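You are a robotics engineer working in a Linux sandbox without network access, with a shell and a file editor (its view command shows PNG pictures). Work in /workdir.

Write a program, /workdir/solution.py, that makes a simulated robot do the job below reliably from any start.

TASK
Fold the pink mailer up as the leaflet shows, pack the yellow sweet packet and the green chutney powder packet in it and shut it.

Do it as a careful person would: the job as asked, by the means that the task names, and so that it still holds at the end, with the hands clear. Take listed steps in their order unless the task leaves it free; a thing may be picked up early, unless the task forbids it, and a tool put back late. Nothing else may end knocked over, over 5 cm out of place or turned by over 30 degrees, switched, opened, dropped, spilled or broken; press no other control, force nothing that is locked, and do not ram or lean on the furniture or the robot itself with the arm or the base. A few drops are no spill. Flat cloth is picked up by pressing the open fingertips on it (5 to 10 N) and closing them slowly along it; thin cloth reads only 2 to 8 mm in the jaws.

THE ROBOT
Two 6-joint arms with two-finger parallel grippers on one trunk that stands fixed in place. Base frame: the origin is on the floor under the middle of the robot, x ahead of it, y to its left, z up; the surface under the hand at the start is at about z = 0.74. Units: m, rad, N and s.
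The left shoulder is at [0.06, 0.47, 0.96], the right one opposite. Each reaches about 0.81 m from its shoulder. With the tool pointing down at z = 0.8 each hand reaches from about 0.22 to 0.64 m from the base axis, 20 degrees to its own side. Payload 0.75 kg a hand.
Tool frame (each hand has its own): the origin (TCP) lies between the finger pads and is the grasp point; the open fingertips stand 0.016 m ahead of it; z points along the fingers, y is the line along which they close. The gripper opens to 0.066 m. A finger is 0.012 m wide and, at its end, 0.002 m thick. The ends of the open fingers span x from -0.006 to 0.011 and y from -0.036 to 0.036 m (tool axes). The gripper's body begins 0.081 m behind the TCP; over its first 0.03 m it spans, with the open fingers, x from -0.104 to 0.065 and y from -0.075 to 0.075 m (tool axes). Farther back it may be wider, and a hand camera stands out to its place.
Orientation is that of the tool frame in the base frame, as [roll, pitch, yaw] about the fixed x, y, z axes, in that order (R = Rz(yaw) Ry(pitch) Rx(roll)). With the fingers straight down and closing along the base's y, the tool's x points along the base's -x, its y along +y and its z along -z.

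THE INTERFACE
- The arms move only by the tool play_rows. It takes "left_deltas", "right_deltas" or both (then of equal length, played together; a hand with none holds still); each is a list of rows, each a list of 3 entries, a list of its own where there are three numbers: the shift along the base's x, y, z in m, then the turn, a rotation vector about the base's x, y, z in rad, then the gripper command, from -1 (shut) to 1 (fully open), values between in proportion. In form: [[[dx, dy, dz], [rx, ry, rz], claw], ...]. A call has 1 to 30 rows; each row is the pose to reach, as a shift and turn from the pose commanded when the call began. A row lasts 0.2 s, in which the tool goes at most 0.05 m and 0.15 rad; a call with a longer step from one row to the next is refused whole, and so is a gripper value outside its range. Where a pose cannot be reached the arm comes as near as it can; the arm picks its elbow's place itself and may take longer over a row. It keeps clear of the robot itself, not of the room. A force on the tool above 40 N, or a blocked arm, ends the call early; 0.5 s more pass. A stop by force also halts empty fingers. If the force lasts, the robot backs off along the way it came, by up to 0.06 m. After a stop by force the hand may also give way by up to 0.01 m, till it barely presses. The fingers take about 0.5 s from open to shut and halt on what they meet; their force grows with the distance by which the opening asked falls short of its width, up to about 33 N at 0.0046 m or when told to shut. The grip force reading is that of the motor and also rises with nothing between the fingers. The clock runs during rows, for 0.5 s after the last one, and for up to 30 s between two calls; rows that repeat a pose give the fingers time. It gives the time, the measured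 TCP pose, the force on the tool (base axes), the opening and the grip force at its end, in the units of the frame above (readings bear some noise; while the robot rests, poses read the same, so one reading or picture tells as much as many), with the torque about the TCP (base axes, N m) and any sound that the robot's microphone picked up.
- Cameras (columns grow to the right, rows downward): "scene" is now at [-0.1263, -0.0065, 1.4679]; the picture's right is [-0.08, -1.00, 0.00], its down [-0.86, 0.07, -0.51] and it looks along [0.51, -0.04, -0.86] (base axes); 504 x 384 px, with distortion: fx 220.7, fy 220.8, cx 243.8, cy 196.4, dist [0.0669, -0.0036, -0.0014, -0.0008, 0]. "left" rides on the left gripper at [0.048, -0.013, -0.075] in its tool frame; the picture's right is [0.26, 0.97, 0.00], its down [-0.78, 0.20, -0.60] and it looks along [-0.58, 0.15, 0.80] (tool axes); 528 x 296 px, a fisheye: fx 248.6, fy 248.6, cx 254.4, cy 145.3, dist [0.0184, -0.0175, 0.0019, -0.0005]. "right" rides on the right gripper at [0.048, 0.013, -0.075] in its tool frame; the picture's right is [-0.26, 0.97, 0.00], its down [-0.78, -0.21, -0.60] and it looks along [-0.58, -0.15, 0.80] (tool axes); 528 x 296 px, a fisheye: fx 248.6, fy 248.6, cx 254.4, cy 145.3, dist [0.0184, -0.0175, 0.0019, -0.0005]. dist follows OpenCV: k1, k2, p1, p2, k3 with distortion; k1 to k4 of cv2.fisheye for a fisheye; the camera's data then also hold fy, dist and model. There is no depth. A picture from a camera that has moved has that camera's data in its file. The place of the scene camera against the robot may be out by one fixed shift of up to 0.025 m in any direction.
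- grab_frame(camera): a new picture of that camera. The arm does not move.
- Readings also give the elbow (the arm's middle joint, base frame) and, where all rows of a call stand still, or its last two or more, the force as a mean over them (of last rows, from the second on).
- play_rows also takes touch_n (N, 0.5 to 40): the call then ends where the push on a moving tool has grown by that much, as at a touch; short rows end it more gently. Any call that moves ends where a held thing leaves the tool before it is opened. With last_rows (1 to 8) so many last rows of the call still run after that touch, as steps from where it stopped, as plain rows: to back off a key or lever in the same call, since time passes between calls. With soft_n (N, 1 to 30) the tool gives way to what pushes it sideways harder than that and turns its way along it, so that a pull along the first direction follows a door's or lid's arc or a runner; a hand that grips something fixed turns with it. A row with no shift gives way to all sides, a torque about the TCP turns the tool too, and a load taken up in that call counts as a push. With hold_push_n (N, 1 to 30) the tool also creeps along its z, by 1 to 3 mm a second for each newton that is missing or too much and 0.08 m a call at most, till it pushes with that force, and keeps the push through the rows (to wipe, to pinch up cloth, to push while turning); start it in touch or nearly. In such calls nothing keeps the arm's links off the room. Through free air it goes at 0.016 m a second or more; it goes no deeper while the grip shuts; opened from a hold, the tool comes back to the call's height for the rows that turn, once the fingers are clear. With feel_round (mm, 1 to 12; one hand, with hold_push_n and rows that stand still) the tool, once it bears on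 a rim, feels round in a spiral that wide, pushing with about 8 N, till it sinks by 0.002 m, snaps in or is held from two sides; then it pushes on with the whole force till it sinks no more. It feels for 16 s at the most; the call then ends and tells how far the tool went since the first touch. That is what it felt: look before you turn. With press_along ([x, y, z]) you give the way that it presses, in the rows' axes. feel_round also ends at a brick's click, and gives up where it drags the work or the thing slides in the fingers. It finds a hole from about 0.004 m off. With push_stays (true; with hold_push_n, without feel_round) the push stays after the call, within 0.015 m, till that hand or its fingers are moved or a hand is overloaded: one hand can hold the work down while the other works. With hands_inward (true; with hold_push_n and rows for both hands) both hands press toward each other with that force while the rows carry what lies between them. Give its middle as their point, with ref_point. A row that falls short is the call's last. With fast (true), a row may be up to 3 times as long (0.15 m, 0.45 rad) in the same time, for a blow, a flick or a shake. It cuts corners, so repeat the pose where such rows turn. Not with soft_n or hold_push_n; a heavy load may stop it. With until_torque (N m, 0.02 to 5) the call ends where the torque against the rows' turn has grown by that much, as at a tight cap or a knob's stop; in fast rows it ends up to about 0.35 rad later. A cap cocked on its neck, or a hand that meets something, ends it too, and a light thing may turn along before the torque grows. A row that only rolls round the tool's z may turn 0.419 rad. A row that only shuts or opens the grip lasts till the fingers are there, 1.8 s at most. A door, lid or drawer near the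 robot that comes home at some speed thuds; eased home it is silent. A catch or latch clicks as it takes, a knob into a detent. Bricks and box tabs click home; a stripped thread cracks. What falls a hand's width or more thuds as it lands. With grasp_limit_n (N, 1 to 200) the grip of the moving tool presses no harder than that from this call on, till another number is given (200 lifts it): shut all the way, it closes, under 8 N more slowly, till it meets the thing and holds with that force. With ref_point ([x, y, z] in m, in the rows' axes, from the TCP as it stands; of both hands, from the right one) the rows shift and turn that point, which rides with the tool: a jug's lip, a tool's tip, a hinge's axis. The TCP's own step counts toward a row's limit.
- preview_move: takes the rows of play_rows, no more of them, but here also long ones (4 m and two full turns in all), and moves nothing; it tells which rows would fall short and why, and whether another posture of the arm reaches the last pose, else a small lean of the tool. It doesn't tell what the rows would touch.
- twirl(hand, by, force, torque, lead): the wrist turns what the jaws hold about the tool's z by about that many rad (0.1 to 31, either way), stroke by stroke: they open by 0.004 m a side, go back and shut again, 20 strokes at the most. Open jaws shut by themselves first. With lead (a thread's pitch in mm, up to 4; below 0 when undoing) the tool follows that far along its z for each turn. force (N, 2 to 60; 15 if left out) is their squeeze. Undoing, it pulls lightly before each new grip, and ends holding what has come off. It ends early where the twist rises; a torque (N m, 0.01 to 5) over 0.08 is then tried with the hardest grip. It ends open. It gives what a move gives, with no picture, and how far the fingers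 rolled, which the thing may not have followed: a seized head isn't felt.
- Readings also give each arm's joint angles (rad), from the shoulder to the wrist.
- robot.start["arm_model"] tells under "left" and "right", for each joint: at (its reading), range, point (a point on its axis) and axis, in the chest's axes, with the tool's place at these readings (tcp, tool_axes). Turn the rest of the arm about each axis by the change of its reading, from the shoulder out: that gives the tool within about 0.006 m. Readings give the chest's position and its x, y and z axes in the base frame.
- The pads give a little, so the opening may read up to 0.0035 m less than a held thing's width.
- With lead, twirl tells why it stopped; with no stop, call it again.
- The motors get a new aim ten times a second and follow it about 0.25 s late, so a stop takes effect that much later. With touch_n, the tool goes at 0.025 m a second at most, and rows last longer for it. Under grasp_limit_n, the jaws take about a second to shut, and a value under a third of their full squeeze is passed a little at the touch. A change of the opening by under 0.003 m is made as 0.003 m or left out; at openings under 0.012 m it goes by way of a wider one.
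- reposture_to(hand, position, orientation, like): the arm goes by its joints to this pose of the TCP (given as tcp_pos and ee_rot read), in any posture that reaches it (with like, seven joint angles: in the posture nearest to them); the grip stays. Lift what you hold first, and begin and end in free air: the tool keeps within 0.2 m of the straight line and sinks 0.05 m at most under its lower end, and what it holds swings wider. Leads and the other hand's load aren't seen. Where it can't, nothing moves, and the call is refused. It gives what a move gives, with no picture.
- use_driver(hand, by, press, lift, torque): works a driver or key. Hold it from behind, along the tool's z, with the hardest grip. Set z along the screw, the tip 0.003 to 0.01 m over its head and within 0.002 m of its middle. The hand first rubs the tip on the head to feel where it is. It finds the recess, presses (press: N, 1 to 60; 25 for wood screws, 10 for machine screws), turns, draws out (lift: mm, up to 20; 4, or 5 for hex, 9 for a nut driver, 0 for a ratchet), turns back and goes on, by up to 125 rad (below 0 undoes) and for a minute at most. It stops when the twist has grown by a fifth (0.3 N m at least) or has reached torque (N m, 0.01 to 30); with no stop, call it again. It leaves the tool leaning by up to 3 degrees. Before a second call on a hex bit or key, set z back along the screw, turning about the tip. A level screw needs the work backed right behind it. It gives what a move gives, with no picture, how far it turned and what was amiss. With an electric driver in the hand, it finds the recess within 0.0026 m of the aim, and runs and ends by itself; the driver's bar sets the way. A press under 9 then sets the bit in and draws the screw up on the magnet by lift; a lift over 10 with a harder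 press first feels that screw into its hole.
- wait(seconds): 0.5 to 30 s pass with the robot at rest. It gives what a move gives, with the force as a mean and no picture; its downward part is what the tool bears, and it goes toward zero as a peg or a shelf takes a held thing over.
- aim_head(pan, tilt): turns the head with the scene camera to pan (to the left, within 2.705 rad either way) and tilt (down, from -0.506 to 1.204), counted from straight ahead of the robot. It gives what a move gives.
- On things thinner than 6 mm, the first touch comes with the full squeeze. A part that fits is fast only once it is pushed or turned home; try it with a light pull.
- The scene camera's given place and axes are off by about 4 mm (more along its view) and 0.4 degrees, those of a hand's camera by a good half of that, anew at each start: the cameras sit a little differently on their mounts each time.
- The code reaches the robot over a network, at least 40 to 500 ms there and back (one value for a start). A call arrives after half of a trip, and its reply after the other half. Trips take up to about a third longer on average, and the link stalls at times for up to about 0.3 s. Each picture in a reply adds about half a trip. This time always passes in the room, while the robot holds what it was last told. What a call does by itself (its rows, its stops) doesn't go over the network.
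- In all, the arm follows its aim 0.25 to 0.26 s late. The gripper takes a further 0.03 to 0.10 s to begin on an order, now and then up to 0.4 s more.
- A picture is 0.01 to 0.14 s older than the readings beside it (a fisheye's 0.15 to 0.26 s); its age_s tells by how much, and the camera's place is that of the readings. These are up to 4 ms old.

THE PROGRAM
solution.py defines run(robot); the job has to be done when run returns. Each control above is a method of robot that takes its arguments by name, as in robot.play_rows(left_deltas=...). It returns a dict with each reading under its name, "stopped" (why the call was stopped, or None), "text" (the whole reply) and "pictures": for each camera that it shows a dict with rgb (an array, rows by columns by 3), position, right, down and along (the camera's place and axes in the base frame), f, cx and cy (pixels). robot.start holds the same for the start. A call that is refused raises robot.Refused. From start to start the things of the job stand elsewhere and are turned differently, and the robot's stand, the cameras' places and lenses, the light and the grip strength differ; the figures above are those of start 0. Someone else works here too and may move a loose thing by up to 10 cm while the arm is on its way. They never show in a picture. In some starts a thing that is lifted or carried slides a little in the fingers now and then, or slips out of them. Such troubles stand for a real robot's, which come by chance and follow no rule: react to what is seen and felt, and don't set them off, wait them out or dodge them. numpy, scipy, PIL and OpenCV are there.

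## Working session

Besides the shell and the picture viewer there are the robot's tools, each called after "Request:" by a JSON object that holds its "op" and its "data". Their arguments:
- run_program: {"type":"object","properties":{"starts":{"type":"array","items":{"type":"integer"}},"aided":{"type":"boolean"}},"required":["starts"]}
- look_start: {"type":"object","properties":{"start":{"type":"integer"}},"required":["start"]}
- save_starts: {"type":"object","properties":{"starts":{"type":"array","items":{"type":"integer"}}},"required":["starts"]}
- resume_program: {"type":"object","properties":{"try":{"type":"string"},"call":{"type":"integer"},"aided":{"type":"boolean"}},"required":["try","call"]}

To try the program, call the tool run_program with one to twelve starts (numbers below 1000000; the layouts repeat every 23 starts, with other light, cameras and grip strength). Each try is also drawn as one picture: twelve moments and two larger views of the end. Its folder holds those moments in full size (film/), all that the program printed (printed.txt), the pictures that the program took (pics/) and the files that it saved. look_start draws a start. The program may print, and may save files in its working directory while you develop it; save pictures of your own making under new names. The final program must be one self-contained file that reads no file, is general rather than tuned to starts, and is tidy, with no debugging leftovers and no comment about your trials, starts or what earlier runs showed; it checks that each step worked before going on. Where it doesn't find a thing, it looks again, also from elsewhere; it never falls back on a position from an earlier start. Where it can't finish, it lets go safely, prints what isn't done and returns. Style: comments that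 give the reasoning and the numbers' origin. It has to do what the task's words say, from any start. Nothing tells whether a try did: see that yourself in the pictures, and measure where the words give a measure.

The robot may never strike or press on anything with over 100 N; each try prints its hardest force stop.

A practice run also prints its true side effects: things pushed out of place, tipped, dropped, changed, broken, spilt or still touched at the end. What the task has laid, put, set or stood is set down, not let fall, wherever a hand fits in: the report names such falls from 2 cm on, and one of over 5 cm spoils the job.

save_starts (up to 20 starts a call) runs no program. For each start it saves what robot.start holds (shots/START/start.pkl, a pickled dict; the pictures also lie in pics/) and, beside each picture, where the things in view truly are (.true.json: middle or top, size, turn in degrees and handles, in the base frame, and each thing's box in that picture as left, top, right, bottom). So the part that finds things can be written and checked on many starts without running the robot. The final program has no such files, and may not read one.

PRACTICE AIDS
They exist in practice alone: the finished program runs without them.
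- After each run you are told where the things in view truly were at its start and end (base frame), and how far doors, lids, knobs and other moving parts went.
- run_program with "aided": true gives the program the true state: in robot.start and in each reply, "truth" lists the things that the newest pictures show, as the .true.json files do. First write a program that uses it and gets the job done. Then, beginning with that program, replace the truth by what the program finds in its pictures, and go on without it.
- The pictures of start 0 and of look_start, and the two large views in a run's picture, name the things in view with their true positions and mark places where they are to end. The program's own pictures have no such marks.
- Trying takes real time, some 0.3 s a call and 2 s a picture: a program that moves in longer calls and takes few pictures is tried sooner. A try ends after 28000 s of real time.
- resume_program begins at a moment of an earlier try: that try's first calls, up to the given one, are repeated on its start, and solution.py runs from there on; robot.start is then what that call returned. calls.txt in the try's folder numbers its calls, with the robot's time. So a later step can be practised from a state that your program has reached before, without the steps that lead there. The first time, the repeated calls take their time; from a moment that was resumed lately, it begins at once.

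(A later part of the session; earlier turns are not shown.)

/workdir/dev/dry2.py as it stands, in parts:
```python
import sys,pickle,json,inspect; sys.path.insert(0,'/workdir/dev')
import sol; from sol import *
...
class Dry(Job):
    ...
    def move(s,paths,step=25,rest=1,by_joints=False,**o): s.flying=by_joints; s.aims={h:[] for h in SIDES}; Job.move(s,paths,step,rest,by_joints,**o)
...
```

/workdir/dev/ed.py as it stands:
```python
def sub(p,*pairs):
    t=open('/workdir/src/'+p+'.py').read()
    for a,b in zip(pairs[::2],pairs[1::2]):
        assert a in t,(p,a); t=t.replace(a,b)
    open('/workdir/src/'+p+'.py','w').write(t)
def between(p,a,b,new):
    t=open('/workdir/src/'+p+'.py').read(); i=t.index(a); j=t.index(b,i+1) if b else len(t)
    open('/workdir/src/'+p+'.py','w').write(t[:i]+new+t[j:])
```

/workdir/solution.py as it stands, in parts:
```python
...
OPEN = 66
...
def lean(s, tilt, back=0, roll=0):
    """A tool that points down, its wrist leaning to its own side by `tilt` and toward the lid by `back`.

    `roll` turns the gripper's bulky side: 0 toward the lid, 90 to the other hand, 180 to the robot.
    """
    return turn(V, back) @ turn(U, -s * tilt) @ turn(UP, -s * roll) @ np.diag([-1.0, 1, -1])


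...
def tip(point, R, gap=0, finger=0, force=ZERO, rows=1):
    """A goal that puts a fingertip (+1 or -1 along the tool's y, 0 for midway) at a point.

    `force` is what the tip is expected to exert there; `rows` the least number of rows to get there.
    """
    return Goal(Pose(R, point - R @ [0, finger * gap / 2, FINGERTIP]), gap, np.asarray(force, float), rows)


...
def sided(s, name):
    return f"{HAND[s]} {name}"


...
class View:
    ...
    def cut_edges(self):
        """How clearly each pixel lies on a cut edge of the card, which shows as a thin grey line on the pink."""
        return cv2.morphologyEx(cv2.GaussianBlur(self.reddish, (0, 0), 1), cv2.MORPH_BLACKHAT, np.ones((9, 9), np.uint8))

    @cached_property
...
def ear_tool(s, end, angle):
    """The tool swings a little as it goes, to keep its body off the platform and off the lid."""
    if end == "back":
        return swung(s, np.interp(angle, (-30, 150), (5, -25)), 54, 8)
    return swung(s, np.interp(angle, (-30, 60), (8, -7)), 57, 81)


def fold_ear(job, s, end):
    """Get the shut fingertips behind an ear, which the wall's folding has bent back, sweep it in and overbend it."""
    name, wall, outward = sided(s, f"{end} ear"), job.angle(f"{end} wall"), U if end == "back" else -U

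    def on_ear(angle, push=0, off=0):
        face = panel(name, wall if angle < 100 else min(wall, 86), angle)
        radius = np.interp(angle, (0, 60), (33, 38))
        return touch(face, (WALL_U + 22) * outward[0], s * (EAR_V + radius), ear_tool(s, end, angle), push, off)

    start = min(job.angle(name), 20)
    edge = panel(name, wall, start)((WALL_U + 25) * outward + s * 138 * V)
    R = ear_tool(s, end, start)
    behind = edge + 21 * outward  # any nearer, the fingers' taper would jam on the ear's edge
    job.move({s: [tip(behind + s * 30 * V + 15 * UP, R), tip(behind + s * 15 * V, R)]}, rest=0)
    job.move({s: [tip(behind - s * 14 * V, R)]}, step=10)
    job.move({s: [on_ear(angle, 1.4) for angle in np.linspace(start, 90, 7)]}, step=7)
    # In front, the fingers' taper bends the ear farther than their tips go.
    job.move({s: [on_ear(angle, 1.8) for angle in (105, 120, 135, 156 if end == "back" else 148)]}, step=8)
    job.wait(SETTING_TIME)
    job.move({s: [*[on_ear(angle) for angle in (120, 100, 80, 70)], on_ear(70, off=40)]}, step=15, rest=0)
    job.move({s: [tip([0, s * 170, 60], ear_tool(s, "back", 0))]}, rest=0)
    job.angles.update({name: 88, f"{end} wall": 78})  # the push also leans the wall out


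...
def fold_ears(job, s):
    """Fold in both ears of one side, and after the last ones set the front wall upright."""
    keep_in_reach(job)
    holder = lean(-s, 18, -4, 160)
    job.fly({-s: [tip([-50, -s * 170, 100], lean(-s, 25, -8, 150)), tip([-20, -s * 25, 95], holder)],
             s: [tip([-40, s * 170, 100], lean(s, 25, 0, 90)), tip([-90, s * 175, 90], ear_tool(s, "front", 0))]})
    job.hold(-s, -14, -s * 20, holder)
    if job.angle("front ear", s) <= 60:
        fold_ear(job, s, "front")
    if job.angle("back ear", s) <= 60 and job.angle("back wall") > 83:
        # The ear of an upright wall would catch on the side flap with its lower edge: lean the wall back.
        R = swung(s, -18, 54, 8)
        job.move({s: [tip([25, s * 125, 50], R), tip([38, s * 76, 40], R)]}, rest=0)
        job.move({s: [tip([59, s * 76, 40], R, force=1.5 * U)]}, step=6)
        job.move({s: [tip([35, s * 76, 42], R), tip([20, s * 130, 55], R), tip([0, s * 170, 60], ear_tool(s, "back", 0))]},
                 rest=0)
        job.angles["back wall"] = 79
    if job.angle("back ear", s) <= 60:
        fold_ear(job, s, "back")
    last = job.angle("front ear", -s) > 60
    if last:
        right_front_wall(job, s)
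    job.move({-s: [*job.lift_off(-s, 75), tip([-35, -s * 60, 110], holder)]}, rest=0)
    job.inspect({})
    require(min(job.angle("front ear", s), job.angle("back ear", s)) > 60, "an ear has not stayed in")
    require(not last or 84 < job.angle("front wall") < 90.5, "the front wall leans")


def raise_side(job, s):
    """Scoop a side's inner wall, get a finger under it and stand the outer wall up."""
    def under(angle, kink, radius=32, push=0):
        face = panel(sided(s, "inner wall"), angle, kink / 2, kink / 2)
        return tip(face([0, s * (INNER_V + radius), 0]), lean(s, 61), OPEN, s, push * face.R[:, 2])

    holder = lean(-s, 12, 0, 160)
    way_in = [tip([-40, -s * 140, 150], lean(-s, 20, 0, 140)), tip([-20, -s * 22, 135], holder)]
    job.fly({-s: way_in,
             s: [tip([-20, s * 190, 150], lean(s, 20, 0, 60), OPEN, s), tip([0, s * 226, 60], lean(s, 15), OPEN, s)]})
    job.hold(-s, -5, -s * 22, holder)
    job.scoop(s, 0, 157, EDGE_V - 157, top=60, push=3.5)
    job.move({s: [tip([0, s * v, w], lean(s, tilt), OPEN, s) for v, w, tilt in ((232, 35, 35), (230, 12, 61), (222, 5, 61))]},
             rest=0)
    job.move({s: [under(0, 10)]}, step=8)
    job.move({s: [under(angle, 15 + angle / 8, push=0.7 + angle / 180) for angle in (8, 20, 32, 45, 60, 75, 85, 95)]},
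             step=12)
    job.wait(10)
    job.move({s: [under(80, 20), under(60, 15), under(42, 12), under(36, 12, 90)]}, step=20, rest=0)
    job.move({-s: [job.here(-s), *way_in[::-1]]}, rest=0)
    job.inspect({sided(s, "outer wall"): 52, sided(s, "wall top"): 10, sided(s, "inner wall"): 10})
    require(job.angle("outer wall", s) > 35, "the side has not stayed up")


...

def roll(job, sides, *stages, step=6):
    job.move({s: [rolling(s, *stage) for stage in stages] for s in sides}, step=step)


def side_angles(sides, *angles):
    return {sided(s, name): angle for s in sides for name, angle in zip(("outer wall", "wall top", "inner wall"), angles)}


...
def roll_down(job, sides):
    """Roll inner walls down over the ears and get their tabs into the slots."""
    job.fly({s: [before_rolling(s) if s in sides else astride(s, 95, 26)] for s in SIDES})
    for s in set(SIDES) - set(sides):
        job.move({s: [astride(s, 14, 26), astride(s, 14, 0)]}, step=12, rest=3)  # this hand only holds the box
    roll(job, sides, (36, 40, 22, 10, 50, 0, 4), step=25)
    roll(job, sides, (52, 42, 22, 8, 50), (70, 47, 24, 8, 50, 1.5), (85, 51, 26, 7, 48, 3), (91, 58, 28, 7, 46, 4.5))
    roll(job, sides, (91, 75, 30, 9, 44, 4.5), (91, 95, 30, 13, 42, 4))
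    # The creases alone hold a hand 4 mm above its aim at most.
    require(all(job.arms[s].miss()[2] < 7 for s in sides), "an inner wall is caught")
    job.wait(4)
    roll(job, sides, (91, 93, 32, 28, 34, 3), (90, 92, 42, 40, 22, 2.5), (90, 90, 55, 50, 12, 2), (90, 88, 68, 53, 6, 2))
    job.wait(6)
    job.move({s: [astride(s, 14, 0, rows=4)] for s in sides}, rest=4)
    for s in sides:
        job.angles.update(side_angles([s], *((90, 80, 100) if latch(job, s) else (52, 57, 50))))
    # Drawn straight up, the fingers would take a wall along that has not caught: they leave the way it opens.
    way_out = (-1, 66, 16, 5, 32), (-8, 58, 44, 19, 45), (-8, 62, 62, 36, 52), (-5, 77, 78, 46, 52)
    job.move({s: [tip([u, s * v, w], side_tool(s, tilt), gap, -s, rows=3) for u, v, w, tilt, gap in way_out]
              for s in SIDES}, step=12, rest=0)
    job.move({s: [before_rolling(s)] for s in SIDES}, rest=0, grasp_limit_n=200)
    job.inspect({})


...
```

```bash
cd /workdir && cat src/h_packets.py; ./mk2; awk 'length>120{print FILENAME": "FNR": "length}' src/[a-k]_*.py
```

```text
# ------------------------------------------------------------------------------------ the packets

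GRIP = 5  # N: carries a packet and leaves no dent
GRIP_HEIGHT = 4.5  # of the fingertips above a packet's foot
BOX_SLANT = (0, -15)  # in the box the wrist leans toward the robot, to keep its camera off the upright lid
CARRY_HEIGHT = 100  # clears the 65 mm walls even with a packet that has slid or tipped in the jaws
LANE_V = 29  # a packet's middle in the box: as far out as the fingers' taper allows
PLATFORM = grid(range(120, 181, 20), range(-500, 501, 10), 93).reshape(-1, 3)  # the robot's, over the table's edge
# The fingers' roots, their rail and the cameras, as lowest and highest corners in the tool's axes.
GRIPPER_BLOCKS = np.array([[(-29, -57, -81), (29, 57, -40)], [(-25, -75, -200), (20, 75, -81)],
                           [(-114, -25, -200), (0, 25, -97)], [(0, -25, -200), (64, 25, -74)]])


def over(place, slant, height, gap):
    """A goal for jaws astride a packet at a place; `slant` is the wrist's lean across and along the packet."""
    R = turn(UP, place[2]) @ lean(1, *slant, 180)
    return tip([*place[:2], height + OPEN / 2 * abs(R[2, 1])], R, gap)


def clearance(goals, points):
    """How far the gripper stays from some points on its way through goals."""
    local = np.vstack([goal.pose.inverse()(points) for goal in goals])
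    return min(np.maximum(low - local, local - high).max(axis=1).min() for low, high in GRIPPER_BLOCKS)


def ease(job, s, goals):
    """How well an arm can follow goals in the world frame, and how well it avoids the card; below 0 it cannot."""
    arm = job.arms[s]
    jump = abs(np.diff([arm.joints(goal.pose) for goal in goals], axis=0)).max()
    card = np.vstack([points for points, _ in card_faces(job.place, job.angles)])
    return (min(0.3, 2 - jump, (clearance(goals, PLATFORM) - 5) / 50, *[arm.room(goal.pose) for goal in goals]),
            min(0, (clearance(goals, card) - 5) / 50))


def hover(place, slant):
    """From here the hand's camera sees the whole of a packet."""
    return over([*on_table(place)(25 * U)[:2], place[2]], slant, 75, OPEN)


def pick(job, s, place, slant):
    """Grip a packet that was seen at a place, after a close look; returns where the jaws took it."""
    packet = job.packets[s]
    job.fly({s: [over(place, slant, 115, OPEN), hover(place, slant)]})
    job.wait(0.5)
    seen, shown = job.eyes.view(s).find_packet(packet)
    require(shown > 0.7, f"the {packet.colour} packet has gone")
    change = seen - place
    change[2] = (change[2] + 90) % 180 - 90
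    require(norm(change) < 25, f"the {packet.colour} packet has moved")
    place = place + change
    job.move({s: [over(place, slant, packet.height + 8, OPEN)]}, rest=2)
    # A last look at the half of the top that the camera still sees: someone may have moved it meanwhile.
    view = job.eyes.view(s)
    top = grid(np.linspace(-0.4, 0, 9) * packet.length, np.linspace(-0.4, 0.4, 9) * packet.width, packet.height)
    covered = sample(grow(view.masks[packet.colour], 4), view.project(on_table(place)(top)))
    require(covered.mean() > 0.8, f"the {packet.colour} packet has moved")
    job.move({s: [over(place, slant, GRIP_HEIGHT, OPEN)]}, step=12)
    job.move({s: [over(place, slant, GRIP_HEIGHT, 0)]}, rest=6, grasp_limit_n=GRIP)
    require_held(job, s)
    return place


def require_held(job, s):
    packet = job.packets[s]
    require(abs(job.arms[s].width - packet.width) < 8, f"the {packet.colour} packet is not in the jaws")


def let_go(job, s, gap):
    require(job.fingertip(s)[2] < 14, f"the {job.packets[s].colour} packet has not come down")
    job.arms[s].gap = job.arms[s].width
    job.move({s: [job.here(s, gap=gap)._replace(rows=2)]}, rest=3)
    job.move({s: [job.here(s, 35 * UP)]}, step=15, rest=0, grasp_limit_n=200)


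def park(job, s):
    """Carry a packet, just above the table, to its corner beside the leaflet."""
    def route(start, end, slant):
        corner = np.array([start[0], s * max(s * start[1], s * end[1]), start[2]])  # round the mailer, not over it
        return [over(place, slant, 18, 0) for place in (start, *np.linspace(corner, end, 7))]

    def merit(start, end, slant):
        reach, room = ease(job, s, [hover(start, slant), over(start, slant, 4, 0), *route(start, end, slant)])
        return reach > 0, reach + room - np.abs(slant) @ [0.012, 0.002]

    job.frame = Pose()
    seen, spot = job.seen_at[s], job.parking[s]
    slants = [(across, along) for across in (0, -8, 8) for along in (0, -12, 12, -24, 24, -36)]
    plans = [(seen + [0, 0, half], spot + [0, 0, end], slant) for slant in slants for half in (0, 180)
             for end in range(-360, 361, 180) if abs(seen[2] + half - end) <= 180]
    start, end, slant = max(plans, key=lambda plan: merit(*plan))
    require(merit(start, end, slant)[0], f"the {job.packets[s].colour} packet is out of reach")
    job.move({s: route(pick(job, s, start, slant), end, slant)}, step=20)
    require_held(job, s)
    job.move({s: [over(end, slant, 4, 0)]}, step=6)
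    let_go(job, s, OPEN)
    job.seen_at[s] = spot
    job.fly({s: [over(end, slant, 130, OPEN)]})
    job.set_place(job.place)
    job.fly({s: [lookout(s)]})


def put_down(job, s):
    """Set down a packet that a setback has left in the jaws; beside the box, if it is over it."""
    u, v, w = job.fingertip(s)
    if job.boxed and abs(u) < 130 and s * v < 200:
        up = (CARRY_HEIGHT + 15 - w) * UP
        job.move({s: [job.here(s, up), job.here(s, up + (s * 220 - v) * V - (u + 25) * U)]}, step=15)
    job.move({s: [job.here(s, (6 - job.fingertip(s)[2]) * UP)]}, step=12)
    let_go(job, s, OPEN)


def outline(job, s):
    """A packet's corners in the world frame."""
    packet = job.packets[s]
    return on_table(job.seen_at[s])(rim(rectangle(-1, 1, -1, 1), 9) * [packet.length / 2, packet.width / 2, 0])


def clear_way(job):
    """Park the packets that lie where the card or the hands will pass."""
    for s in job.packets:
        xs, ys, _ = outline(job, s).T
        if xs.min() < WORK_X + 140 or (s * (ys - job.work_y)).min() < 165:
            park(job, s)


def seat_in_jaws(job, s):
    """How far toward the lid a held packet sits from the jaws' middle; the hand's camera sees its near end."""
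    packet, view = job.packets[s], job.eyes.view(s)
    us = np.arange(-90, -10)
    top = job.frame(job.fingertip(s) + grid(us, np.arange(-12, 13, 3), packet.height - GRIP_HEIGHT))
    ends = us[sample(view.masks[packet.colour], view.project(top)).argmax(axis=0)]
    return np.median(ends) + packet.length / 2


def fetch(job, s):
    """Pick a packet up and carry it round the lid's wing and over the side wall, as low as it can go."""
    def merit(place):
        reach, room = ease(job, s, [hover(place, BOX_SLANT), over(place, BOX_SLANT, GRIP_HEIGHT, 0)])
        return reach > 0.05 and room == 0, cos(place[2])

    def best_grip():
        return max((job.seen_at[s] + [0, 0, half] for half in (0, 180)), key=merit)

    if not merit(best_grip())[0]:
        park(job, s)
    job.frame = Pose()
    job.move({s: [over(pick(job, s, best_grip(), BOX_SLANT), BOX_SLANT, 35, 0)]}, step=15)
    require_held(job, s)
    job.set_place(job.place)
    u, v, _ = job.fingertip(s)
    # The hand turns where its cameras, 117 mm from its axis, clear the wing.
    job.fly({s: [job.here(s, s * max(0, 265 - s * v) * V),
                 *[over([at, s * 265, 0], BOX_SLANT, 35, 0) for at in (np.clip(u, -25, 160), -25)]]})
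    require_held(job, s)
    job.look()
    way = (-25, 235, 40), (-25, 165, CARRY_HEIGHT), (0, LANE_V, CARRY_HEIGHT)
    job.move({s: [over([u, s * v, 0], BOX_SLANT, w, 0) for u, v, w in way]})


def lay_in(job, s):
    """Lower the held packet midway between the front and back walls, and leave it close to the back one."""
    require_held(job, s)
    packet, seat = job.packets[s], seat_in_jaws(job, s)
    require(abs(seat) < 15, f"the {packet.colour} packet has slid in the jaws")
    way = (4, job.fingertip(s)[2] - 4), (4, 12), (11, 10), (11, CARD + GRIP_HEIGHT - 0.5)  # the arm trails by 4
    job.move({s: [over([u - seat, s * LANE_V, 0], BOX_SLANT, w, 0) for u, w in way]}, step=12)
    let_go(job, s, packet.width + 4)
    job.move({s: [over([-3, s * LANE_V, 0], BOX_SLANT, 75, packet.width + 4)]}, step=20, rest=0)


def stowed(job, s):
    """Whether a packet leaves room for the flap, and for the other packet if that is still to come.

    The hand looks from right above it: from anywhere else the walls hide much of it.
    """
    packet = job.packets[s]
    job.move({s: [over([-3, s * LANE_V, 0], BOX_SLANT, 110, OPEN)]}, step=20)
    job.wait(0.5)
    place, shown = job.look(s)[0].find_packet(packet)
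    require(shown > 0.7, f"the {packet.colour} packet does not lie flat in the box")
    job.seen_at[s] = place
    us, vs, _ = job.frame.inverse()(outline(job, s)).T
    return in_box(job, s) and us.min() > 2 * CARD - WALL_U and (len(job.packets) == 1 or (s * vs).min() > -8)


def in_box(job, s):
    return (abs(job.frame.inverse()(outline(job, s)).mean(axis=0)[:2]) < [WALL_U, SIDE_V]).all()


def grip_in_box(job, s):
    """Lift a packet that lies in the box, but not where it should."""
    u, v, _ = job.frame.inverse()(outline(job, s)).mean(axis=0)
    place, gap = [u, v, (job.seen_at[s][2] - job.place[2] + 90) % 180 - 90], job.packets[s].width + 8
    require(abs(u) < 20 and abs(v) + gap / 2 < 78 and abs(place[2]) < 25, "the fingers do not fit round the packet")
    job.move({s: [over(place, BOX_SLANT, 85, gap), over(place, BOX_SLANT, CARD + GRIP_HEIGHT, gap)]}, step=10)
    job.move({s: [over(place, BOX_SLANT, CARD + GRIP_HEIGHT, 0)]}, rest=6, grasp_limit_n=GRIP)
    job.move({s: [over([0, s * LANE_V, 0], BOX_SLANT, 16, 0)]}, step=6)


def pack(job, s):
    """Lay a packet in its half of the box."""
    keep_in_reach(job)
    beside = over([-15, s * 150, 0], BOX_SLANT, 120, OPEN)
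    if in_box(job, s):  # it has slipped out of the jaws there
        job.move({s: [beside]}, rest=0)
    else:
        fetch(job, s)
        lay_in(job, s)
    if not stowed(job, s):
        grip_in_box(job, s)
        lay_in(job, s)
        require(stowed(job, s), f"the {job.packets[s].colour} packet does not lie in its place")
    job.move({s: [beside]}, rest=0)
    job.inspect({})
    del job.packets[s]


src/d_see.py: 76: 121
src/i_body.py: 194: 123
src/i_body.py: 220: 126
src/i_body.py: 258: 122
src/i_body.py: 319: 121
```

```bash
cd /workdir && cat > /tmp/e.py <<'EOF'
import sys; sys.path.insert(0,'/workdir/dev')
from ed import *
sub('d_see','''        return cv2.morphologyEx(cv2.GaussianBlur(self.reddish, (0, 0), 1), cv2.MORPH_BLACKHAT, np.ones((9, 9), np.uint8))
''','''        smooth = cv2.GaussianBlur(self.reddish, (0, 0), 1)
        return cv2.morphologyEx(smooth, cv2.MORPH_BLACKHAT, np.ones((9, 9), np.uint8))
''')
sub('i_body','''        job.move({s: [tip([35, s * 76, 42], R), tip([20, s * 130, 55], R), tip([0, s * 170, 60], ear_tool(s, "back", 0))]},
                 rest=0)
''','''        job.move({s: [tip([35, s * 76, 42], R), tip([20, s * 130, 55], R), between_ears(s)]}, rest=0)
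''','''    job.move({s: [tip([0, s * 170, 60], ear_tool(s, "back", 0))]}, rest=0)
''','''    job.move({s: [between_ears(s)]}, rest=0)
''','''def fold_ear(job, s, end):''','''def between_ears(s):
    return tip([0, s * 170, 60], ear_tool(s, "back", 0))


def fold_ear(job, s, end):''','''    job.move({s: [tip([0, s * v, w], lean(s, tilt), OPEN, s) for v, w, tilt in ((232, 35, 35), (230, 12, 61), (222, 5, 61))]},
             rest=0)
''','''    way_down = (232, 35, 35), (230, 12, 61), (222, 5, 61)
    job.move({s: [tip([0, s * v, w], lean(s, tilt), OPEN, s) for v, w, tilt in way_down]}, rest=0)
''','''    return {sided(s, name): angle for s in sides for name, angle in zip(("outer wall", "wall top", "inner wall"), angles)}
''','''    names = "outer wall", "wall top", "inner wall"
    return {sided(s, name): angle for s in sides for name, angle in zip(names, angles)}
''','''    roll(job, sides, (91, 93, 32, 28, 34, 3), (90, 92, 42, 40, 22, 2.5), (90, 90, 55, 50, 12, 2), (90, 88, 68, 53, 6, 2))
''','''    roll(job, sides, (91, 93, 32, 28, 34, 3), (90, 92, 42, 40, 22, 2.5), (90, 90, 55, 50, 12, 2),
         (90, 88, 68, 53, 6, 2))
''','''def roll(job, sides, *stages, step=6):
''','''def roll(job, sides, *stages, step=6):
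    """A stage is the angles of a side's three creases, the fingertip's radius, the tool's tilt and its push."""
''')
EOF
python3 /tmp/e.py; ./mk2; awk 'length>120{print FILENAME": "FNR": "length}' solution.py; python3 -m pyflakes solution.py 2>&1 | head; python3 dev/dry2.py "[(390,0,0)]" 7 12 | cut -c1-200; tail -5 solution.py
```

```text
python3.13: No module named pyflakes
 raise_side:15 R.f+/OTHER:14[a] L.f-/OTHER:14[a]
    for k, (name, step, *arguments) in enumerate(STEPS):
        if not attempt(job, name, step, arguments):
            print("Not done: " + ", ".join(left[0] for left in STEPS[k:]) + ".")
            return
    print("The mailer is folded, packed and shut.")
```

Request:
{"op": "run_program", "data": {"starts": [65,66,67,68,69,70,71,72,73,74,75,76]}}

```text
start 65: the program ran to its end; ended at 901 s after 435 calls; force stops 0; side effects: none; picture: runs/074_start65/film.png
truly, at the start (base frame, m): pink mailer middle [0.31, -0.066, 0.741], turned -71.0 degrees; yellow sweet packet middle [0.584, 0.202, 0.751], turned 71.0 degrees; pink mailer inside top [0.314, -0.065, 0.743], turned -71.0 degrees; green chutney powder packet middle [0.597, -0.267, 0.749], turned -38.0 degrees; pink mailer left back ear middle [0.356, 0.068, 0.741], turned to 0.0 degrees (shut 90.0, open 0.0); pink mailer left wall top middle [0.259, 0.082, 0.741], turned to 0.0 degrees (shut 90.0, open 0.0); pink mailer left outer wall middle [0.271, 0.049, 0.741], turned to -0.0 degrees (shut 90.0, open 0.0); pink mailer right wall top middle [0.361, -0.215, 0.741], turned to 0.0 degrees (shut 90.0, open 0.0); pink mailer left inner wall middle [0.248, 0.115, 0.741], turned to 0.0 degrees (shut 90.0, open 0.0); pink mailer right outer wall middle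 [0.35, -0.182, 0.741], turned to -0.0 degrees (shut 90.0, open 0.0); pink mailer right inner wall middle [0.372, -0.248, 0.741], turned to 0.0 degrees (shut 90.0, open 0.0); pink mailer left lid wing middle [0.442, 0.087, 0.741], turned to 0.0 degrees (shut 90.0, open 0.0); pink mailer right front ear middle [0.265, -0.201, 0.741], turned to -0.0 degrees (shut 90.0, open 0.0); pink mailer right back ear middle [0.429, -0.145, 0.741], turned to 0.0 degrees (shut 90.0, open 0.0); pink mailer back wall middle [0.394, -0.038, 0.741], turned to -0.0 degrees (shut 90.0, open 0.0); pink mailer left front ear middle [0.192, 0.012, 0.741], turned to -0.0 degrees (shut 90.0, open 0.0)
truly, at the end (base frame, m): pink mailer left wall top middle [0.392, 0.092, 0.805], turned to 89.4 degrees (shut 90.0, open 0.0); pink mailer right wall top middle [0.393, -0.084, 0.805], turned to 87.7 degrees (shut 90.0, open 0.0); pink mailer left outer wall middle [0.392, 0.095, 0.773], turned to 89.6 degrees (shut 90.0, open 0.0); pink mailer right outer wall middle [0.393, -0.087, 0.773], turned to 89.6 degrees (shut 90.0, open 0.0); pink mailer left inner wall middle [0.392, 0.088, 0.774], turned to 90.0 degrees (shut 90.0, open 0.0); pink mailer right inner wall middle [0.393, -0.08, 0.774], turned to 91.7 degrees (shut 90.0, open 0.0); pink mailer lid middle [0.393, 0.004, 0.802], turned to 91.2 degrees (shut 90.0, open 0.0); pink mailer front wall middle [0.335, 0.004, 0.773], turned to 89.2 degrees (shut 90.0, open 0.0); leaflet middle [0.76, 0.028, 0.873], turned -92.0 degrees
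truly, parts that move: pink mailer left back ear turns from 90 (shut) to 0 (open) degrees: 0 at the start, -51.8 to 153.9 on the way, 89.5 at the end; pink mailer left wall top turns from 90 (shut) to 0 (open) degrees: 0 at the start, 0 to 98.1 on the way, 89.4 at the end; pink mailer left outer wall turns from 90 (shut) to 0 (open) degrees: -0 at the start, -0 to 90.5 on the way, 89.6 at the end; pink mailer right wall top turns from 90 (shut) to 0 (open) degrees: 0 at the start, 0 to 99.5 on the way, 87.7 at the end; pink mailer left inner wall turns from 90 (shut) to 0 (open) degrees: 0 at the start, 0 to 106.7 on the way, 90 at the end; pink mailer right outer wall turns from 90 (shut) to 0 (open) degrees: -0 at the start, -0.1 to 90.6 on the way, 89.6 at the end; pink mailer right inner wall turns from 90 (shut) to 0 (open) degrees: 0 at the start, 0 to 108.4 on the way, 91.7 at the end; pink mailer left lid wing turns from 90 (shut) to 0 (open) degrees: 0 at the start, 0 to 92 on the way, 89 at the end
The mailer is folded, packed and shut.

start 66: the program ran to its end; ended at 934 s after 444 calls; force stops 0; side effects: none; picture: runs/074_start66/film.png
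truly, at the start (base frame, m): pink mailer middle [0.344, -0.08, 0.741], turned -109.0 degrees; yellow sweet packet middle [0.494, 0.158, 0.751], turned 48.0 degrees; pink mailer inside top [0.347, -0.081, 0.743], turned -109.0 degrees; green chutney powder packet middle [0.499, -0.342, 0.749], turned -77.0 degrees; pink mailer left wall top middle [0.394, 0.069, 0.741], turned to 0.0 degrees (shut 90.0, open 0.0); pink mailer left front ear middle [0.298, 0.055, 0.741], turned to -0.0 degrees (shut 90.0, open 0.0); pink mailer left inner wall middle [0.406, 0.102, 0.741], turned to 0.0 degrees (shut 90.0, open 0.0); pink mailer left outer wall middle [0.383, 0.036, 0.741], turned to -0.0 degrees (shut 90.0, open 0.0); pink mailer left back ear middle [0.462, -0.001, 0.741], turned to 0.0 degrees (shut 90.0, open 0.0); pink mailer right lid wing middle [0.476, -0.233, 0.741], turned to 0.0 degrees (shut 90.0, open 0.0); pink mailer front wall middle [0.261, -0.051, 0.741], turned to 0.0 degrees (shut 90.0, open 0.0); pink mailer right back ear middle [0.389, -0.214, 0.741], turned to 0.0 degrees (shut 90.0, open 0.0); pink mailer right inner wall middle [0.282, -0.261, 0.741], turned to 0.0 degrees (shut 90.0, open 0.0); pink mailer right wall top middle [0.293, -0.228, 0.741], turned to 0.0 degrees (shut 90.0, open 0.0); pink mailer back wall middle [0.427, -0.108, 0.741], turned to -0.0 degrees (shut 90.0, open 0.0); pink mailer right outer wall middle [0.304, -0.196, 0.741], turned to -0.0 degrees (shut 90.0, open 0.0)
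truly, at the end (base frame, m): pink mailer left wall top middle [0.393, 0.078, 0.804], turned to 90.6 degrees (shut 90.0, open 0.0); pink mailer right wall top middle [0.393, -0.098, 0.805], turned to 86.3 degrees (shut 90.0, open 0.0); pink mailer left outer wall middle [0.393, 0.081, 0.773], turned to 89.6 degrees (shut 90.0, open 0.0); pink mailer right outer wall middle [0.393, -0.101, 0.773], turned to 89.6 degrees (shut 90.0, open 0.0); pink mailer left inner wall middle [0.393, 0.074, 0.773], turned to 88.7 degrees (shut 90.0, open 0.0); pink mailer right inner wall middle [0.393, -0.094, 0.774], turned to 93.0 degrees (shut 90.0, open 0.0); pink mailer lid middle [0.393, -0.01, 0.802], turned to 91.2 degrees (shut 90.0, open 0.0); pink mailer front wall middle [0.336, -0.01, 0.773], turned to 89.2 degrees (shut 90.0, open 0.0); leaflet middle [0.76, -0.068, 0.873], turned -87.0 degrees
truly, parts that move: pink mailer left wall top turns from 90 (shut) to 0 (open) degrees: 0 at the start, -0.3 to 98.2 on the way, 90.6 at the end; pink mailer left front ear turns from 90 (shut) to 0 (open) degrees: -0 at the start, -50.8 to 153.4 on the way, 89.5 at the end; pink mailer left inner wall turns from 90 (shut) to 0 (open) degrees: 0 at the start, 0 to 108 on the way, 88.7 at the end; pink mailer left outer wall turns from 90 (shut) to 0 (open) degrees: -0 at the start, -0 to 90.5 on the way, 89.6 at the end; pink mailer left back ear turns from 90 (shut) to 0 (open) degrees: 0 at the start, -52.5 to 153.6 on the way, 89.5 at the end; pink mailer right lid wing turns from 90 (shut) to 0 (open) degrees: 0 at the start, 0 to 92.7 on the way, 89 at the end; pink mailer front wall turns from 90 (shut) to 0 (open) degrees: 0 at the start, 0 to 152.9 on the way, 89.2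 at the end; pink mailer right back ear turns from 90 (shut) to 0 (open) degrees: 0 at the start, -54.4 to 147.9 on the way, 89.5 at the end
The mailer is folded, packed and shut.

start 67: the program ran to its end; ended at 1094 s after 485 calls; force stops 0; side effects: none; picture: runs/074_start67/film.png
truly, at the start (base frame, m): pink mailer middle [0.316, -0.042, 0.741], turned -107.0 degrees; yellow sweet packet middle [0.407, 0.278, 0.751], turned 99.0 degrees; pink mailer inside top [0.32, -0.043, 0.743], turned -107.0 degrees; green chutney powder packet middle [0.38, -0.278, 0.749], turned -154.0 degrees; pink mailer left inner wall middle [0.371, 0.142, 0.741], turned to 0.0 degrees (shut 90.0, open 0.0); pink mailer left wall top middle [0.361, 0.109, 0.741], turned to 0.0 degrees (shut 90.0, open 0.0); pink mailer left outer wall middle [0.351, 0.075, 0.741], turned to -0.0 degrees (shut 90.0, open 0.0); pink mailer left front ear middle [0.266, 0.091, 0.741], turned to -0.0 degrees (shut 90.0, open 0.0); pink mailer right outer wall middle [0.281, -0.159, 0.741], turned to -0.0 degrees (shut 90.0, open 0.0); pink mailer right back ear middle [0.367, -0.174, 0.741], turned to 0.0 degrees (shut 90.0, open 0.0); pink mailer right wall top middle [0.271, -0.193, 0.741], turned to 0.0 degrees (shut 90.0, open 0.0); pink mailer right inner wall middle [0.261, -0.225, 0.741], turned to 0.0 degrees (shut 90.0, open 0.0); pink mailer back wall middle [0.401, -0.067, 0.741], turned to -0.0 degrees (shut 90.0, open 0.0); pink mailer left back ear middle [0.432, 0.041, 0.741], turned to 0.0 degrees (shut 90.0, open 0.0); pink mailer right front ear middle [0.201, -0.125, 0.741], turned to -0.0 degrees (shut 90.0, open 0.0); pink mailer right lid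 wing middle [0.454, -0.19, 0.741], turned to 0.0 degrees (shut 90.0, open 0.0)
truly, at the end (base frame, m): pink mailer right wall top middle [0.392, -0.084, 0.805], turned to 88.9 degrees (shut 90.0, open 0.0); pink mailer left wall top middle [0.393, 0.091, 0.804], turned to 90.7 degrees (shut 90.0, open 0.0); pink mailer left outer wall middle [0.393, 0.094, 0.773], turned to 89.6 degrees (shut 90.0, open 0.0); pink mailer right outer wall middle [0.392, -0.088, 0.773], turned to 89.6 degrees (shut 90.0, open 0.0); pink mailer right inner wall middle [0.392, -0.08, 0.774], turned to 90.4 degrees (shut 90.0, open 0.0); pink mailer left inner wall middle [0.393, 0.087, 0.773], turned to 88.7 degrees (shut 90.0, open 0.0); pink mailer lid middle [0.393, 0.003, 0.802], turned to 91.4 degrees (shut 90.0, open 0.0); pink mailer front wall middle [0.335, 0.004, 0.773], turned to 89.4 degrees (shut 90.0, open 0.0); leaflet middle [0.699, -0.038, 0.873], turned -93.0 degrees
truly, parts that move: pink mailer left inner wall turns from 90 (shut) to 0 (open) degrees: 0 at the start, 0 to 108.2 on the way, 88.7 at the end; pink mailer left wall top turns from 90 (shut) to 0 (open) degrees: 0 at the start, 0 to 98.1 on the way, 90.7 at the end; pink mailer left outer wall turns from 90 (shut) to 0 (open) degrees: -0 at the start, -0.1 to 90.5 on the way, 89.6 at the end; pink mailer left front ear turns from 90 (shut) to 0 (open) degrees: -0 at the start, -54.7 to 153.2 on the way, 89.5 at the end; pink mailer right outer wall turns from 90 (shut) to 0 (open) degrees: -0 at the start, -3.8 to 90.7 on the way, 89.6 at the end; pink mailer right back ear turns from 90 (shut) to 0 (open) degrees: 0 at the start, -54.3 to 148.3 on the way, 89.5 at the end; pink mailer right wall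 top turns from 90 (shut) to 0 (open) degrees: 0 at the start, 0 to 99.6 on the way, 88.9 at the end; pink mailer right inner wall turns from 90 (shut) to 0 (open) degrees: 0 at the start, 0 to 106.6 on the way, 90.4 at the end
Trying to pack the left packet: row 1 steps farther than a row can; nothing moved.
The mailer is folded, packed and shut.

start 68: the program ran to its end; ended at 1146 s after 478 calls; force stops 0; side effects: none; picture: runs/074_start68/film.png
truly, at the start (base frame, m): pink mailer middle [0.355, 0.099, 0.741], turned -109.0 degrees; yellow sweet packet middle [0.519, 0.298, 0.751], turned 54.0 degrees; pink mailer inside top [0.359, 0.098, 0.743], turned -109.0 degrees; green chutney powder packet middle [0.558, -0.181, 0.749], turned 109.0 degrees; pink mailer left inner wall middle [0.416, 0.28, 0.741], turned to 0.0 degrees (shut 90.0, open 0.0); pink mailer left wall top middle [0.405, 0.248, 0.741], turned to 0.0 degrees (shut 90.0, open 0.0); pink mailer left outer wall middle [0.394, 0.215, 0.741], turned to -0.0 degrees (shut 90.0, open 0.0); pink mailer left front ear middle [0.309, 0.233, 0.741], turned to -0.0 degrees (shut 90.0, open 0.0); pink mailer right wall top middle [0.305, -0.05, 0.741], turned to 0.0 degrees (shut 90.0, open 0.0); pink mailer right outer wall middle [0.316, -0.017, 0.741], turned to -0.0 degrees (shut 90.0, open 0.0); pink mailer right inner wall middle [0.294, -0.083, 0.741], turned to 0.0 degrees (shut 90.0, open 0.0); pink mailer right front ear middle [0.237, 0.02, 0.741], turned to -0.0 degrees (shut 90.0, open 0.0); pink mailer left back ear middle [0.473, 0.178, 0.741], turned to 0.0 degrees (shut 90.0, open 0.0); pink mailer right back ear middle [0.401, -0.035, 0.741], turned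 to 0.0 degrees (shut 90.0, open 0.0); pink mailer front wall middle [0.272, 0.127, 0.741], turned to 0.0 degrees (shut 90.0, open 0.0); pink mailer back wall middle [0.439, 0.071, 0.741], turned to -0.0 degrees (shut 90.0, open 0.0)
truly, at the end (base frame, m): pink mailer right wall top middle [0.386, -0.094, 0.805], turned to 87.1 degrees (shut 90.0, open 0.0); pink mailer left wall top middle [0.388, 0.081, 0.805], turned to 88.4 degrees (shut 90.0, open 0.0); pink mailer right outer wall middle [0.386, -0.098, 0.773], turned to 89.6 degrees (shut 90.0, open 0.0); pink mailer left outer wall middle [0.388, 0.084, 0.773], turned to 89.6 degrees (shut 90.0, open 0.0); pink mailer right inner wall middle [0.386, -0.091, 0.774], turned to 92.3 degrees (shut 90.0, open 0.0); pink mailer left inner wall middle [0.388, 0.077, 0.774], turned to 90.9 degrees (shut 90.0, open 0.0); pink mailer lid middle [0.388, -0.007, 0.802], turned to 91.2 degrees (shut 90.0, open 0.0); pink mailer front wall middle [0.33, -0.006, 0.773], turned to 89.2 degrees (shut 90.0, open 0.0); leaflet middle [0.801, 0.053, 0.873], turned -91.0 degrees
truly, parts that move: pink mailer left inner wall turns from 90 (shut) to 0 (open) degrees: 0 at the start, 0 to 109.2 on the way, 90.9 at the end; pink mailer left wall top turns from 90 (shut) to 0 (open) degrees: 0 at the start, 0 to 98.1 on the way, 88.4 at the end; pink mailer left outer wall turns from 90 (shut) to 0 (open) degrees: -0 at the start, -0 to 91 on the way, 89.6 at the end; pink mailer left front ear turns from 90 (shut) to 0 (open) degrees: -0 at the start, -62.3 to 151.9 on the way, 89.5 at the end; pink mailer right wall top turns from 90 (shut) to 0 (open) degrees: 0 at the start, 0 to 99.7 on the way, 87.1 at the end; pink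 mailer right outer wall turns from 90 (shut) to 0 (open) degrees: -0 at the start, -0.1 to 91.1 on the way, 89.6 at the end; pink mailer right inner wall turns from 90 (shut) to 0 (open) degrees: 0 at the start, 0 to 108.7 on the way, 92.3 at the end; pink mailer right front ear turns from 90 (shut) to 0 (open) degrees: -0 at the start, -62.3 to 154.3 on the way, 89.5 at the end
Trying to fold the right ears: the front wall leans.
The mailer is folded, packed and shut.

start 69: the program ran to its end; ended at 964 s after 444 calls; force stops 0; side effects: none; picture: runs/074_start69/film.png
truly, at the start (base frame, m): pink mailer middle [0.264, 0.007, 0.741], turned -75.0 degrees; yellow sweet packet middle [0.51, 0.197, 0.751], turned 143.0 degrees; pink mailer inside top [0.268, 0.008, 0.743], turned -75.0 degrees; green chutney powder packet middle [0.473, -0.266, 0.749], turned -167.0 degrees; pink mailer left lid wing middle [0.406, 0.152, 0.741], turned to 0.0 degrees (shut 90.0, open 0.0); pink mailer left back ear middle [0.318, 0.138, 0.741], turned to 0.0 degrees (shut 90.0, open 0.0); pink mailer lid middle [0.432, 0.053, 0.741], turned to -0.0 degrees (shut 90.0, open 0.0); pink mailer back wall middle [0.349, 0.03, 0.741], turned to -0.0 degrees (shut 90.0, open 0.0); pink mailer right wall top middle [0.305, -0.145, 0.741], turned to 0.0 degrees (shut 90.0, open 0.0); pink mailer right outer wall middle [0.296, -0.111, 0.741], turned to -0.0 degrees (shut 90.0, open 0.0); pink mailer right inner wall middle [0.314, -0.178, 0.741], turned to 0.0 degrees (shut 90.0, open 0.0); pink mailer tuck flap middle [0.512, 0.074, 0.741], turned to -0.0 degrees (shut 90.0, open 0.0); pink mailer right back ear middle [0.377, -0.079, 0.741], turned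 to 0.0 degrees (shut 90.0, open 0.0); pink mailer left outer wall middle [0.232, 0.126, 0.741], turned to -0.0 degrees (shut 90.0, open 0.0); pink mailer left wall top middle [0.223, 0.159, 0.741], turned to 0.0 degrees (shut 90.0, open 0.0); pink mailer right front ear middle [0.21, -0.124, 0.741], turned to -0.0 degrees (shut 90.0, open 0.0)
truly, at the end (base frame, m): pink mailer left wall top middle [0.39, 0.091, 0.805], turned to 89.6 degrees (shut 90.0, open 0.0); pink mailer right wall top middle [0.394, -0.084, 0.805], turned to 87.5 degrees (shut 90.0, open 0.0); pink mailer left outer wall middle [0.39, 0.094, 0.773], turned to 89.6 degrees (shut 90.0, open 0.0); pink mailer right outer wall middle [0.394, -0.088, 0.773], turned to 89.6 degrees (shut 90.0, open 0.0); pink mailer left inner wall middle [0.391, 0.087, 0.774], turned to 89.8 degrees (shut 90.0, open 0.0); pink mailer right inner wall middle [0.394, -0.081, 0.774], turned to 91.8 degrees (shut 90.0, open 0.0); pink mailer lid middle [0.393, 0.003, 0.802], turned to 91.5 degrees (shut 90.0, open 0.0); pink mailer front wall middle [0.336, 0.002, 0.773], turned to 89.4 degrees (shut 90.0, open 0.0); leaflet middle [0.704, -0.004, 0.873], turned -86.0 degrees
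truly, parts that move: pink mailer left lid wing turns from 90 (shut) to 0 (open) degrees: 0 at the start, 0 to 91.5 on the way, 89 at the end; pink mailer left back ear turns from 90 (shut) to 0 (open) degrees: 0 at the start, -51.8 to 153.5 on the way, 89.5 at the end; pink mailer lid turns from 90 (shut) to 0 (open) degrees: -0 at the start, -0.9 to 91.5 on the way, 91.5 at the end; pink mailer back wall turns from 90 (shut) to 0 (open) degrees: -0 at the start, -0 to 154.7 on the way, 90.9 at the end; pink mailer right wall top turns from 90 (shut) to 0 (open) degrees: 0 at the start, 0 to 98 on the way, 87.5 at the end; pink mailer right outer wall turns from 90 (shut) to 0 (open) degrees: -0 at the start, -4.8 to 90.5 on the way, 89.6 at the end; pink mailer right inner wall turns from 90 (shut) to 0 (open) degrees: 0 at the start, 0 to 107.7 on the way, 91.8 at the end; pink mailer tuck flap turns from 90 (shut) to 0 (open) degrees: -0 at the start, -0 to 119.9 on the way, 88.1 at the end
The mailer is folded, packed and shut.

start 70: the program ran to its end; ended at 986 s after 454 calls; force stops 0; side effects: none; picture: runs/074_start70/film.png
truly, at the start (base frame, m): pink mailer middle [0.34, 0.027, 0.741], turned -68.0 degrees; yellow sweet packet middle [0.391, 0.265, 0.751], turned -25.0 degrees; pink mailer inside top [0.344, 0.028, 0.743], turned -68.0 degrees; green chutney powder packet middle [0.279, -0.272, 0.749], turned -178.0 degrees; pink mailer right front ear middle [0.302, -0.11, 0.741], turned to -0.0 degrees (shut 90.0, open 0.0); pink mailer right outer wall middle [0.386, -0.087, 0.741], turned to -0.0 degrees (shut 90.0, open 0.0); pink mailer right wall top middle [0.399, -0.119, 0.741], turned to 0.0 degrees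 (shut 90.0, open 0.0); pink mailer right inner wall middle [0.412, -0.151, 0.741], turned to 0.0 degrees (shut 90.0, open 0.0); pink mailer front wall middle [0.259, -0.006, 0.741], turned to 0.0 degrees (shut 90.0, open 0.0); pink mailer left outer wall middle [0.294, 0.14, 0.741], turned to -0.0 degrees (shut 90.0, open 0.0); pink mailer left wall top middle [0.281, 0.173, 0.741], turned to 0.0 degrees (shut 90.0, open 0.0); pink mailer right back ear middle [0.462, -0.045, 0.741], turned to 0.0 degrees (shut 90.0, open 0.0); pink mailer left back ear middle [0.378, 0.163, 0.741], turned to 0.0 degrees (shut 90.0, open 0.0); pink mailer left inner wall middle [0.268, 0.205, 0.741], turned to 0.0 degrees (shut 90.0, open 0.0); pink mailer left front ear middle [0.218, 0.099, 0.741], turned to -0.0 degrees (shut 90.0, open 0.0); pink mailer back wall middle [0.422, 0.06, 0.741], turned to -0.0 degrees (shut 90.0, open 0.0)
truly, at the end (base frame, m): pink mailer left wall top middle [0.384, 0.089, 0.805], turned to 89.6 degrees (shut 90.0, open 0.0); pink mailer right wall top middle [0.383, -0.086, 0.805], turned to 89.2 degrees (shut 90.0, open 0.0); pink mailer left outer wall middle [0.384, 0.093, 0.773], turned to 89.6 degrees (shut 90.0, open 0.0); pink mailer right outer wall middle [0.383, -0.09, 0.773], turned to 89.6 degrees (shut 90.0, open 0.0); pink mailer left inner wall middle [0.384, 0.085, 0.774], turned to 89.7 degrees (shut 90.0, open 0.0); pink mailer right inner wall middle [0.383, -0.082, 0.774], turned to 90.2 degrees (shut 90.0, open 0.0); pink mailer lid middle [0.384, 0.002, 0.802], turned to 91.2 degrees (shut 90.0, open 0.0); pink mailer front wall middle [0.327, 0.002, 0.773], turned to 89.2 degrees (shut 90.0, open 0.0); leaflet middle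 [0.754, 0.05, 0.873], turned -88.0 degrees
truly, parts that move: pink mailer right front ear turns from 90 (shut) to 0 (open) degrees: -0 at the start, -59.1 to 154.6 on the way, 89.5 at the end; pink mailer right outer wall turns from 90 (shut) to 0 (open) degrees: -0 at the start, -0.1 to 90.5 on the way, 89.6 at the end; pink mailer right wall top turns from 90 (shut) to 0 (open) degrees: 0 at the start, 0 to 99.2 on the way, 89.2 at the end; pink mailer right inner wall turns from 90 (shut) to 0 (open) degrees: 0 at the start, 0 to 106.2 on the way, 90.2 at the end; pink mailer front wall turns from 90 (shut) to 0 (open) degrees: 0 at the start, 0 to 155.4 on the way, 89.2 at the end; pink mailer left outer wall turns from 90 (shut) to 0 (open) degrees: -0 at the start, -0 to 90.4 on the way, 89.6 at the end; pink mailer left wall top turns from 90 (shut) to 0 (open) degrees: 0 at the start, -0.3 to 98.1 on the way, 89.6 at the end; pink mailer right back ear turns from 90 (shut) to 0 (open) degrees: 0 at the start, -53.1 to 150.4 on the way, 89.5 at the end
The mailer is folded, packed and shut.

start 71: the program ran to its end; ended at 991 s after 469 calls; force stops 0; side effects: none; picture: runs/074_start71/film.png
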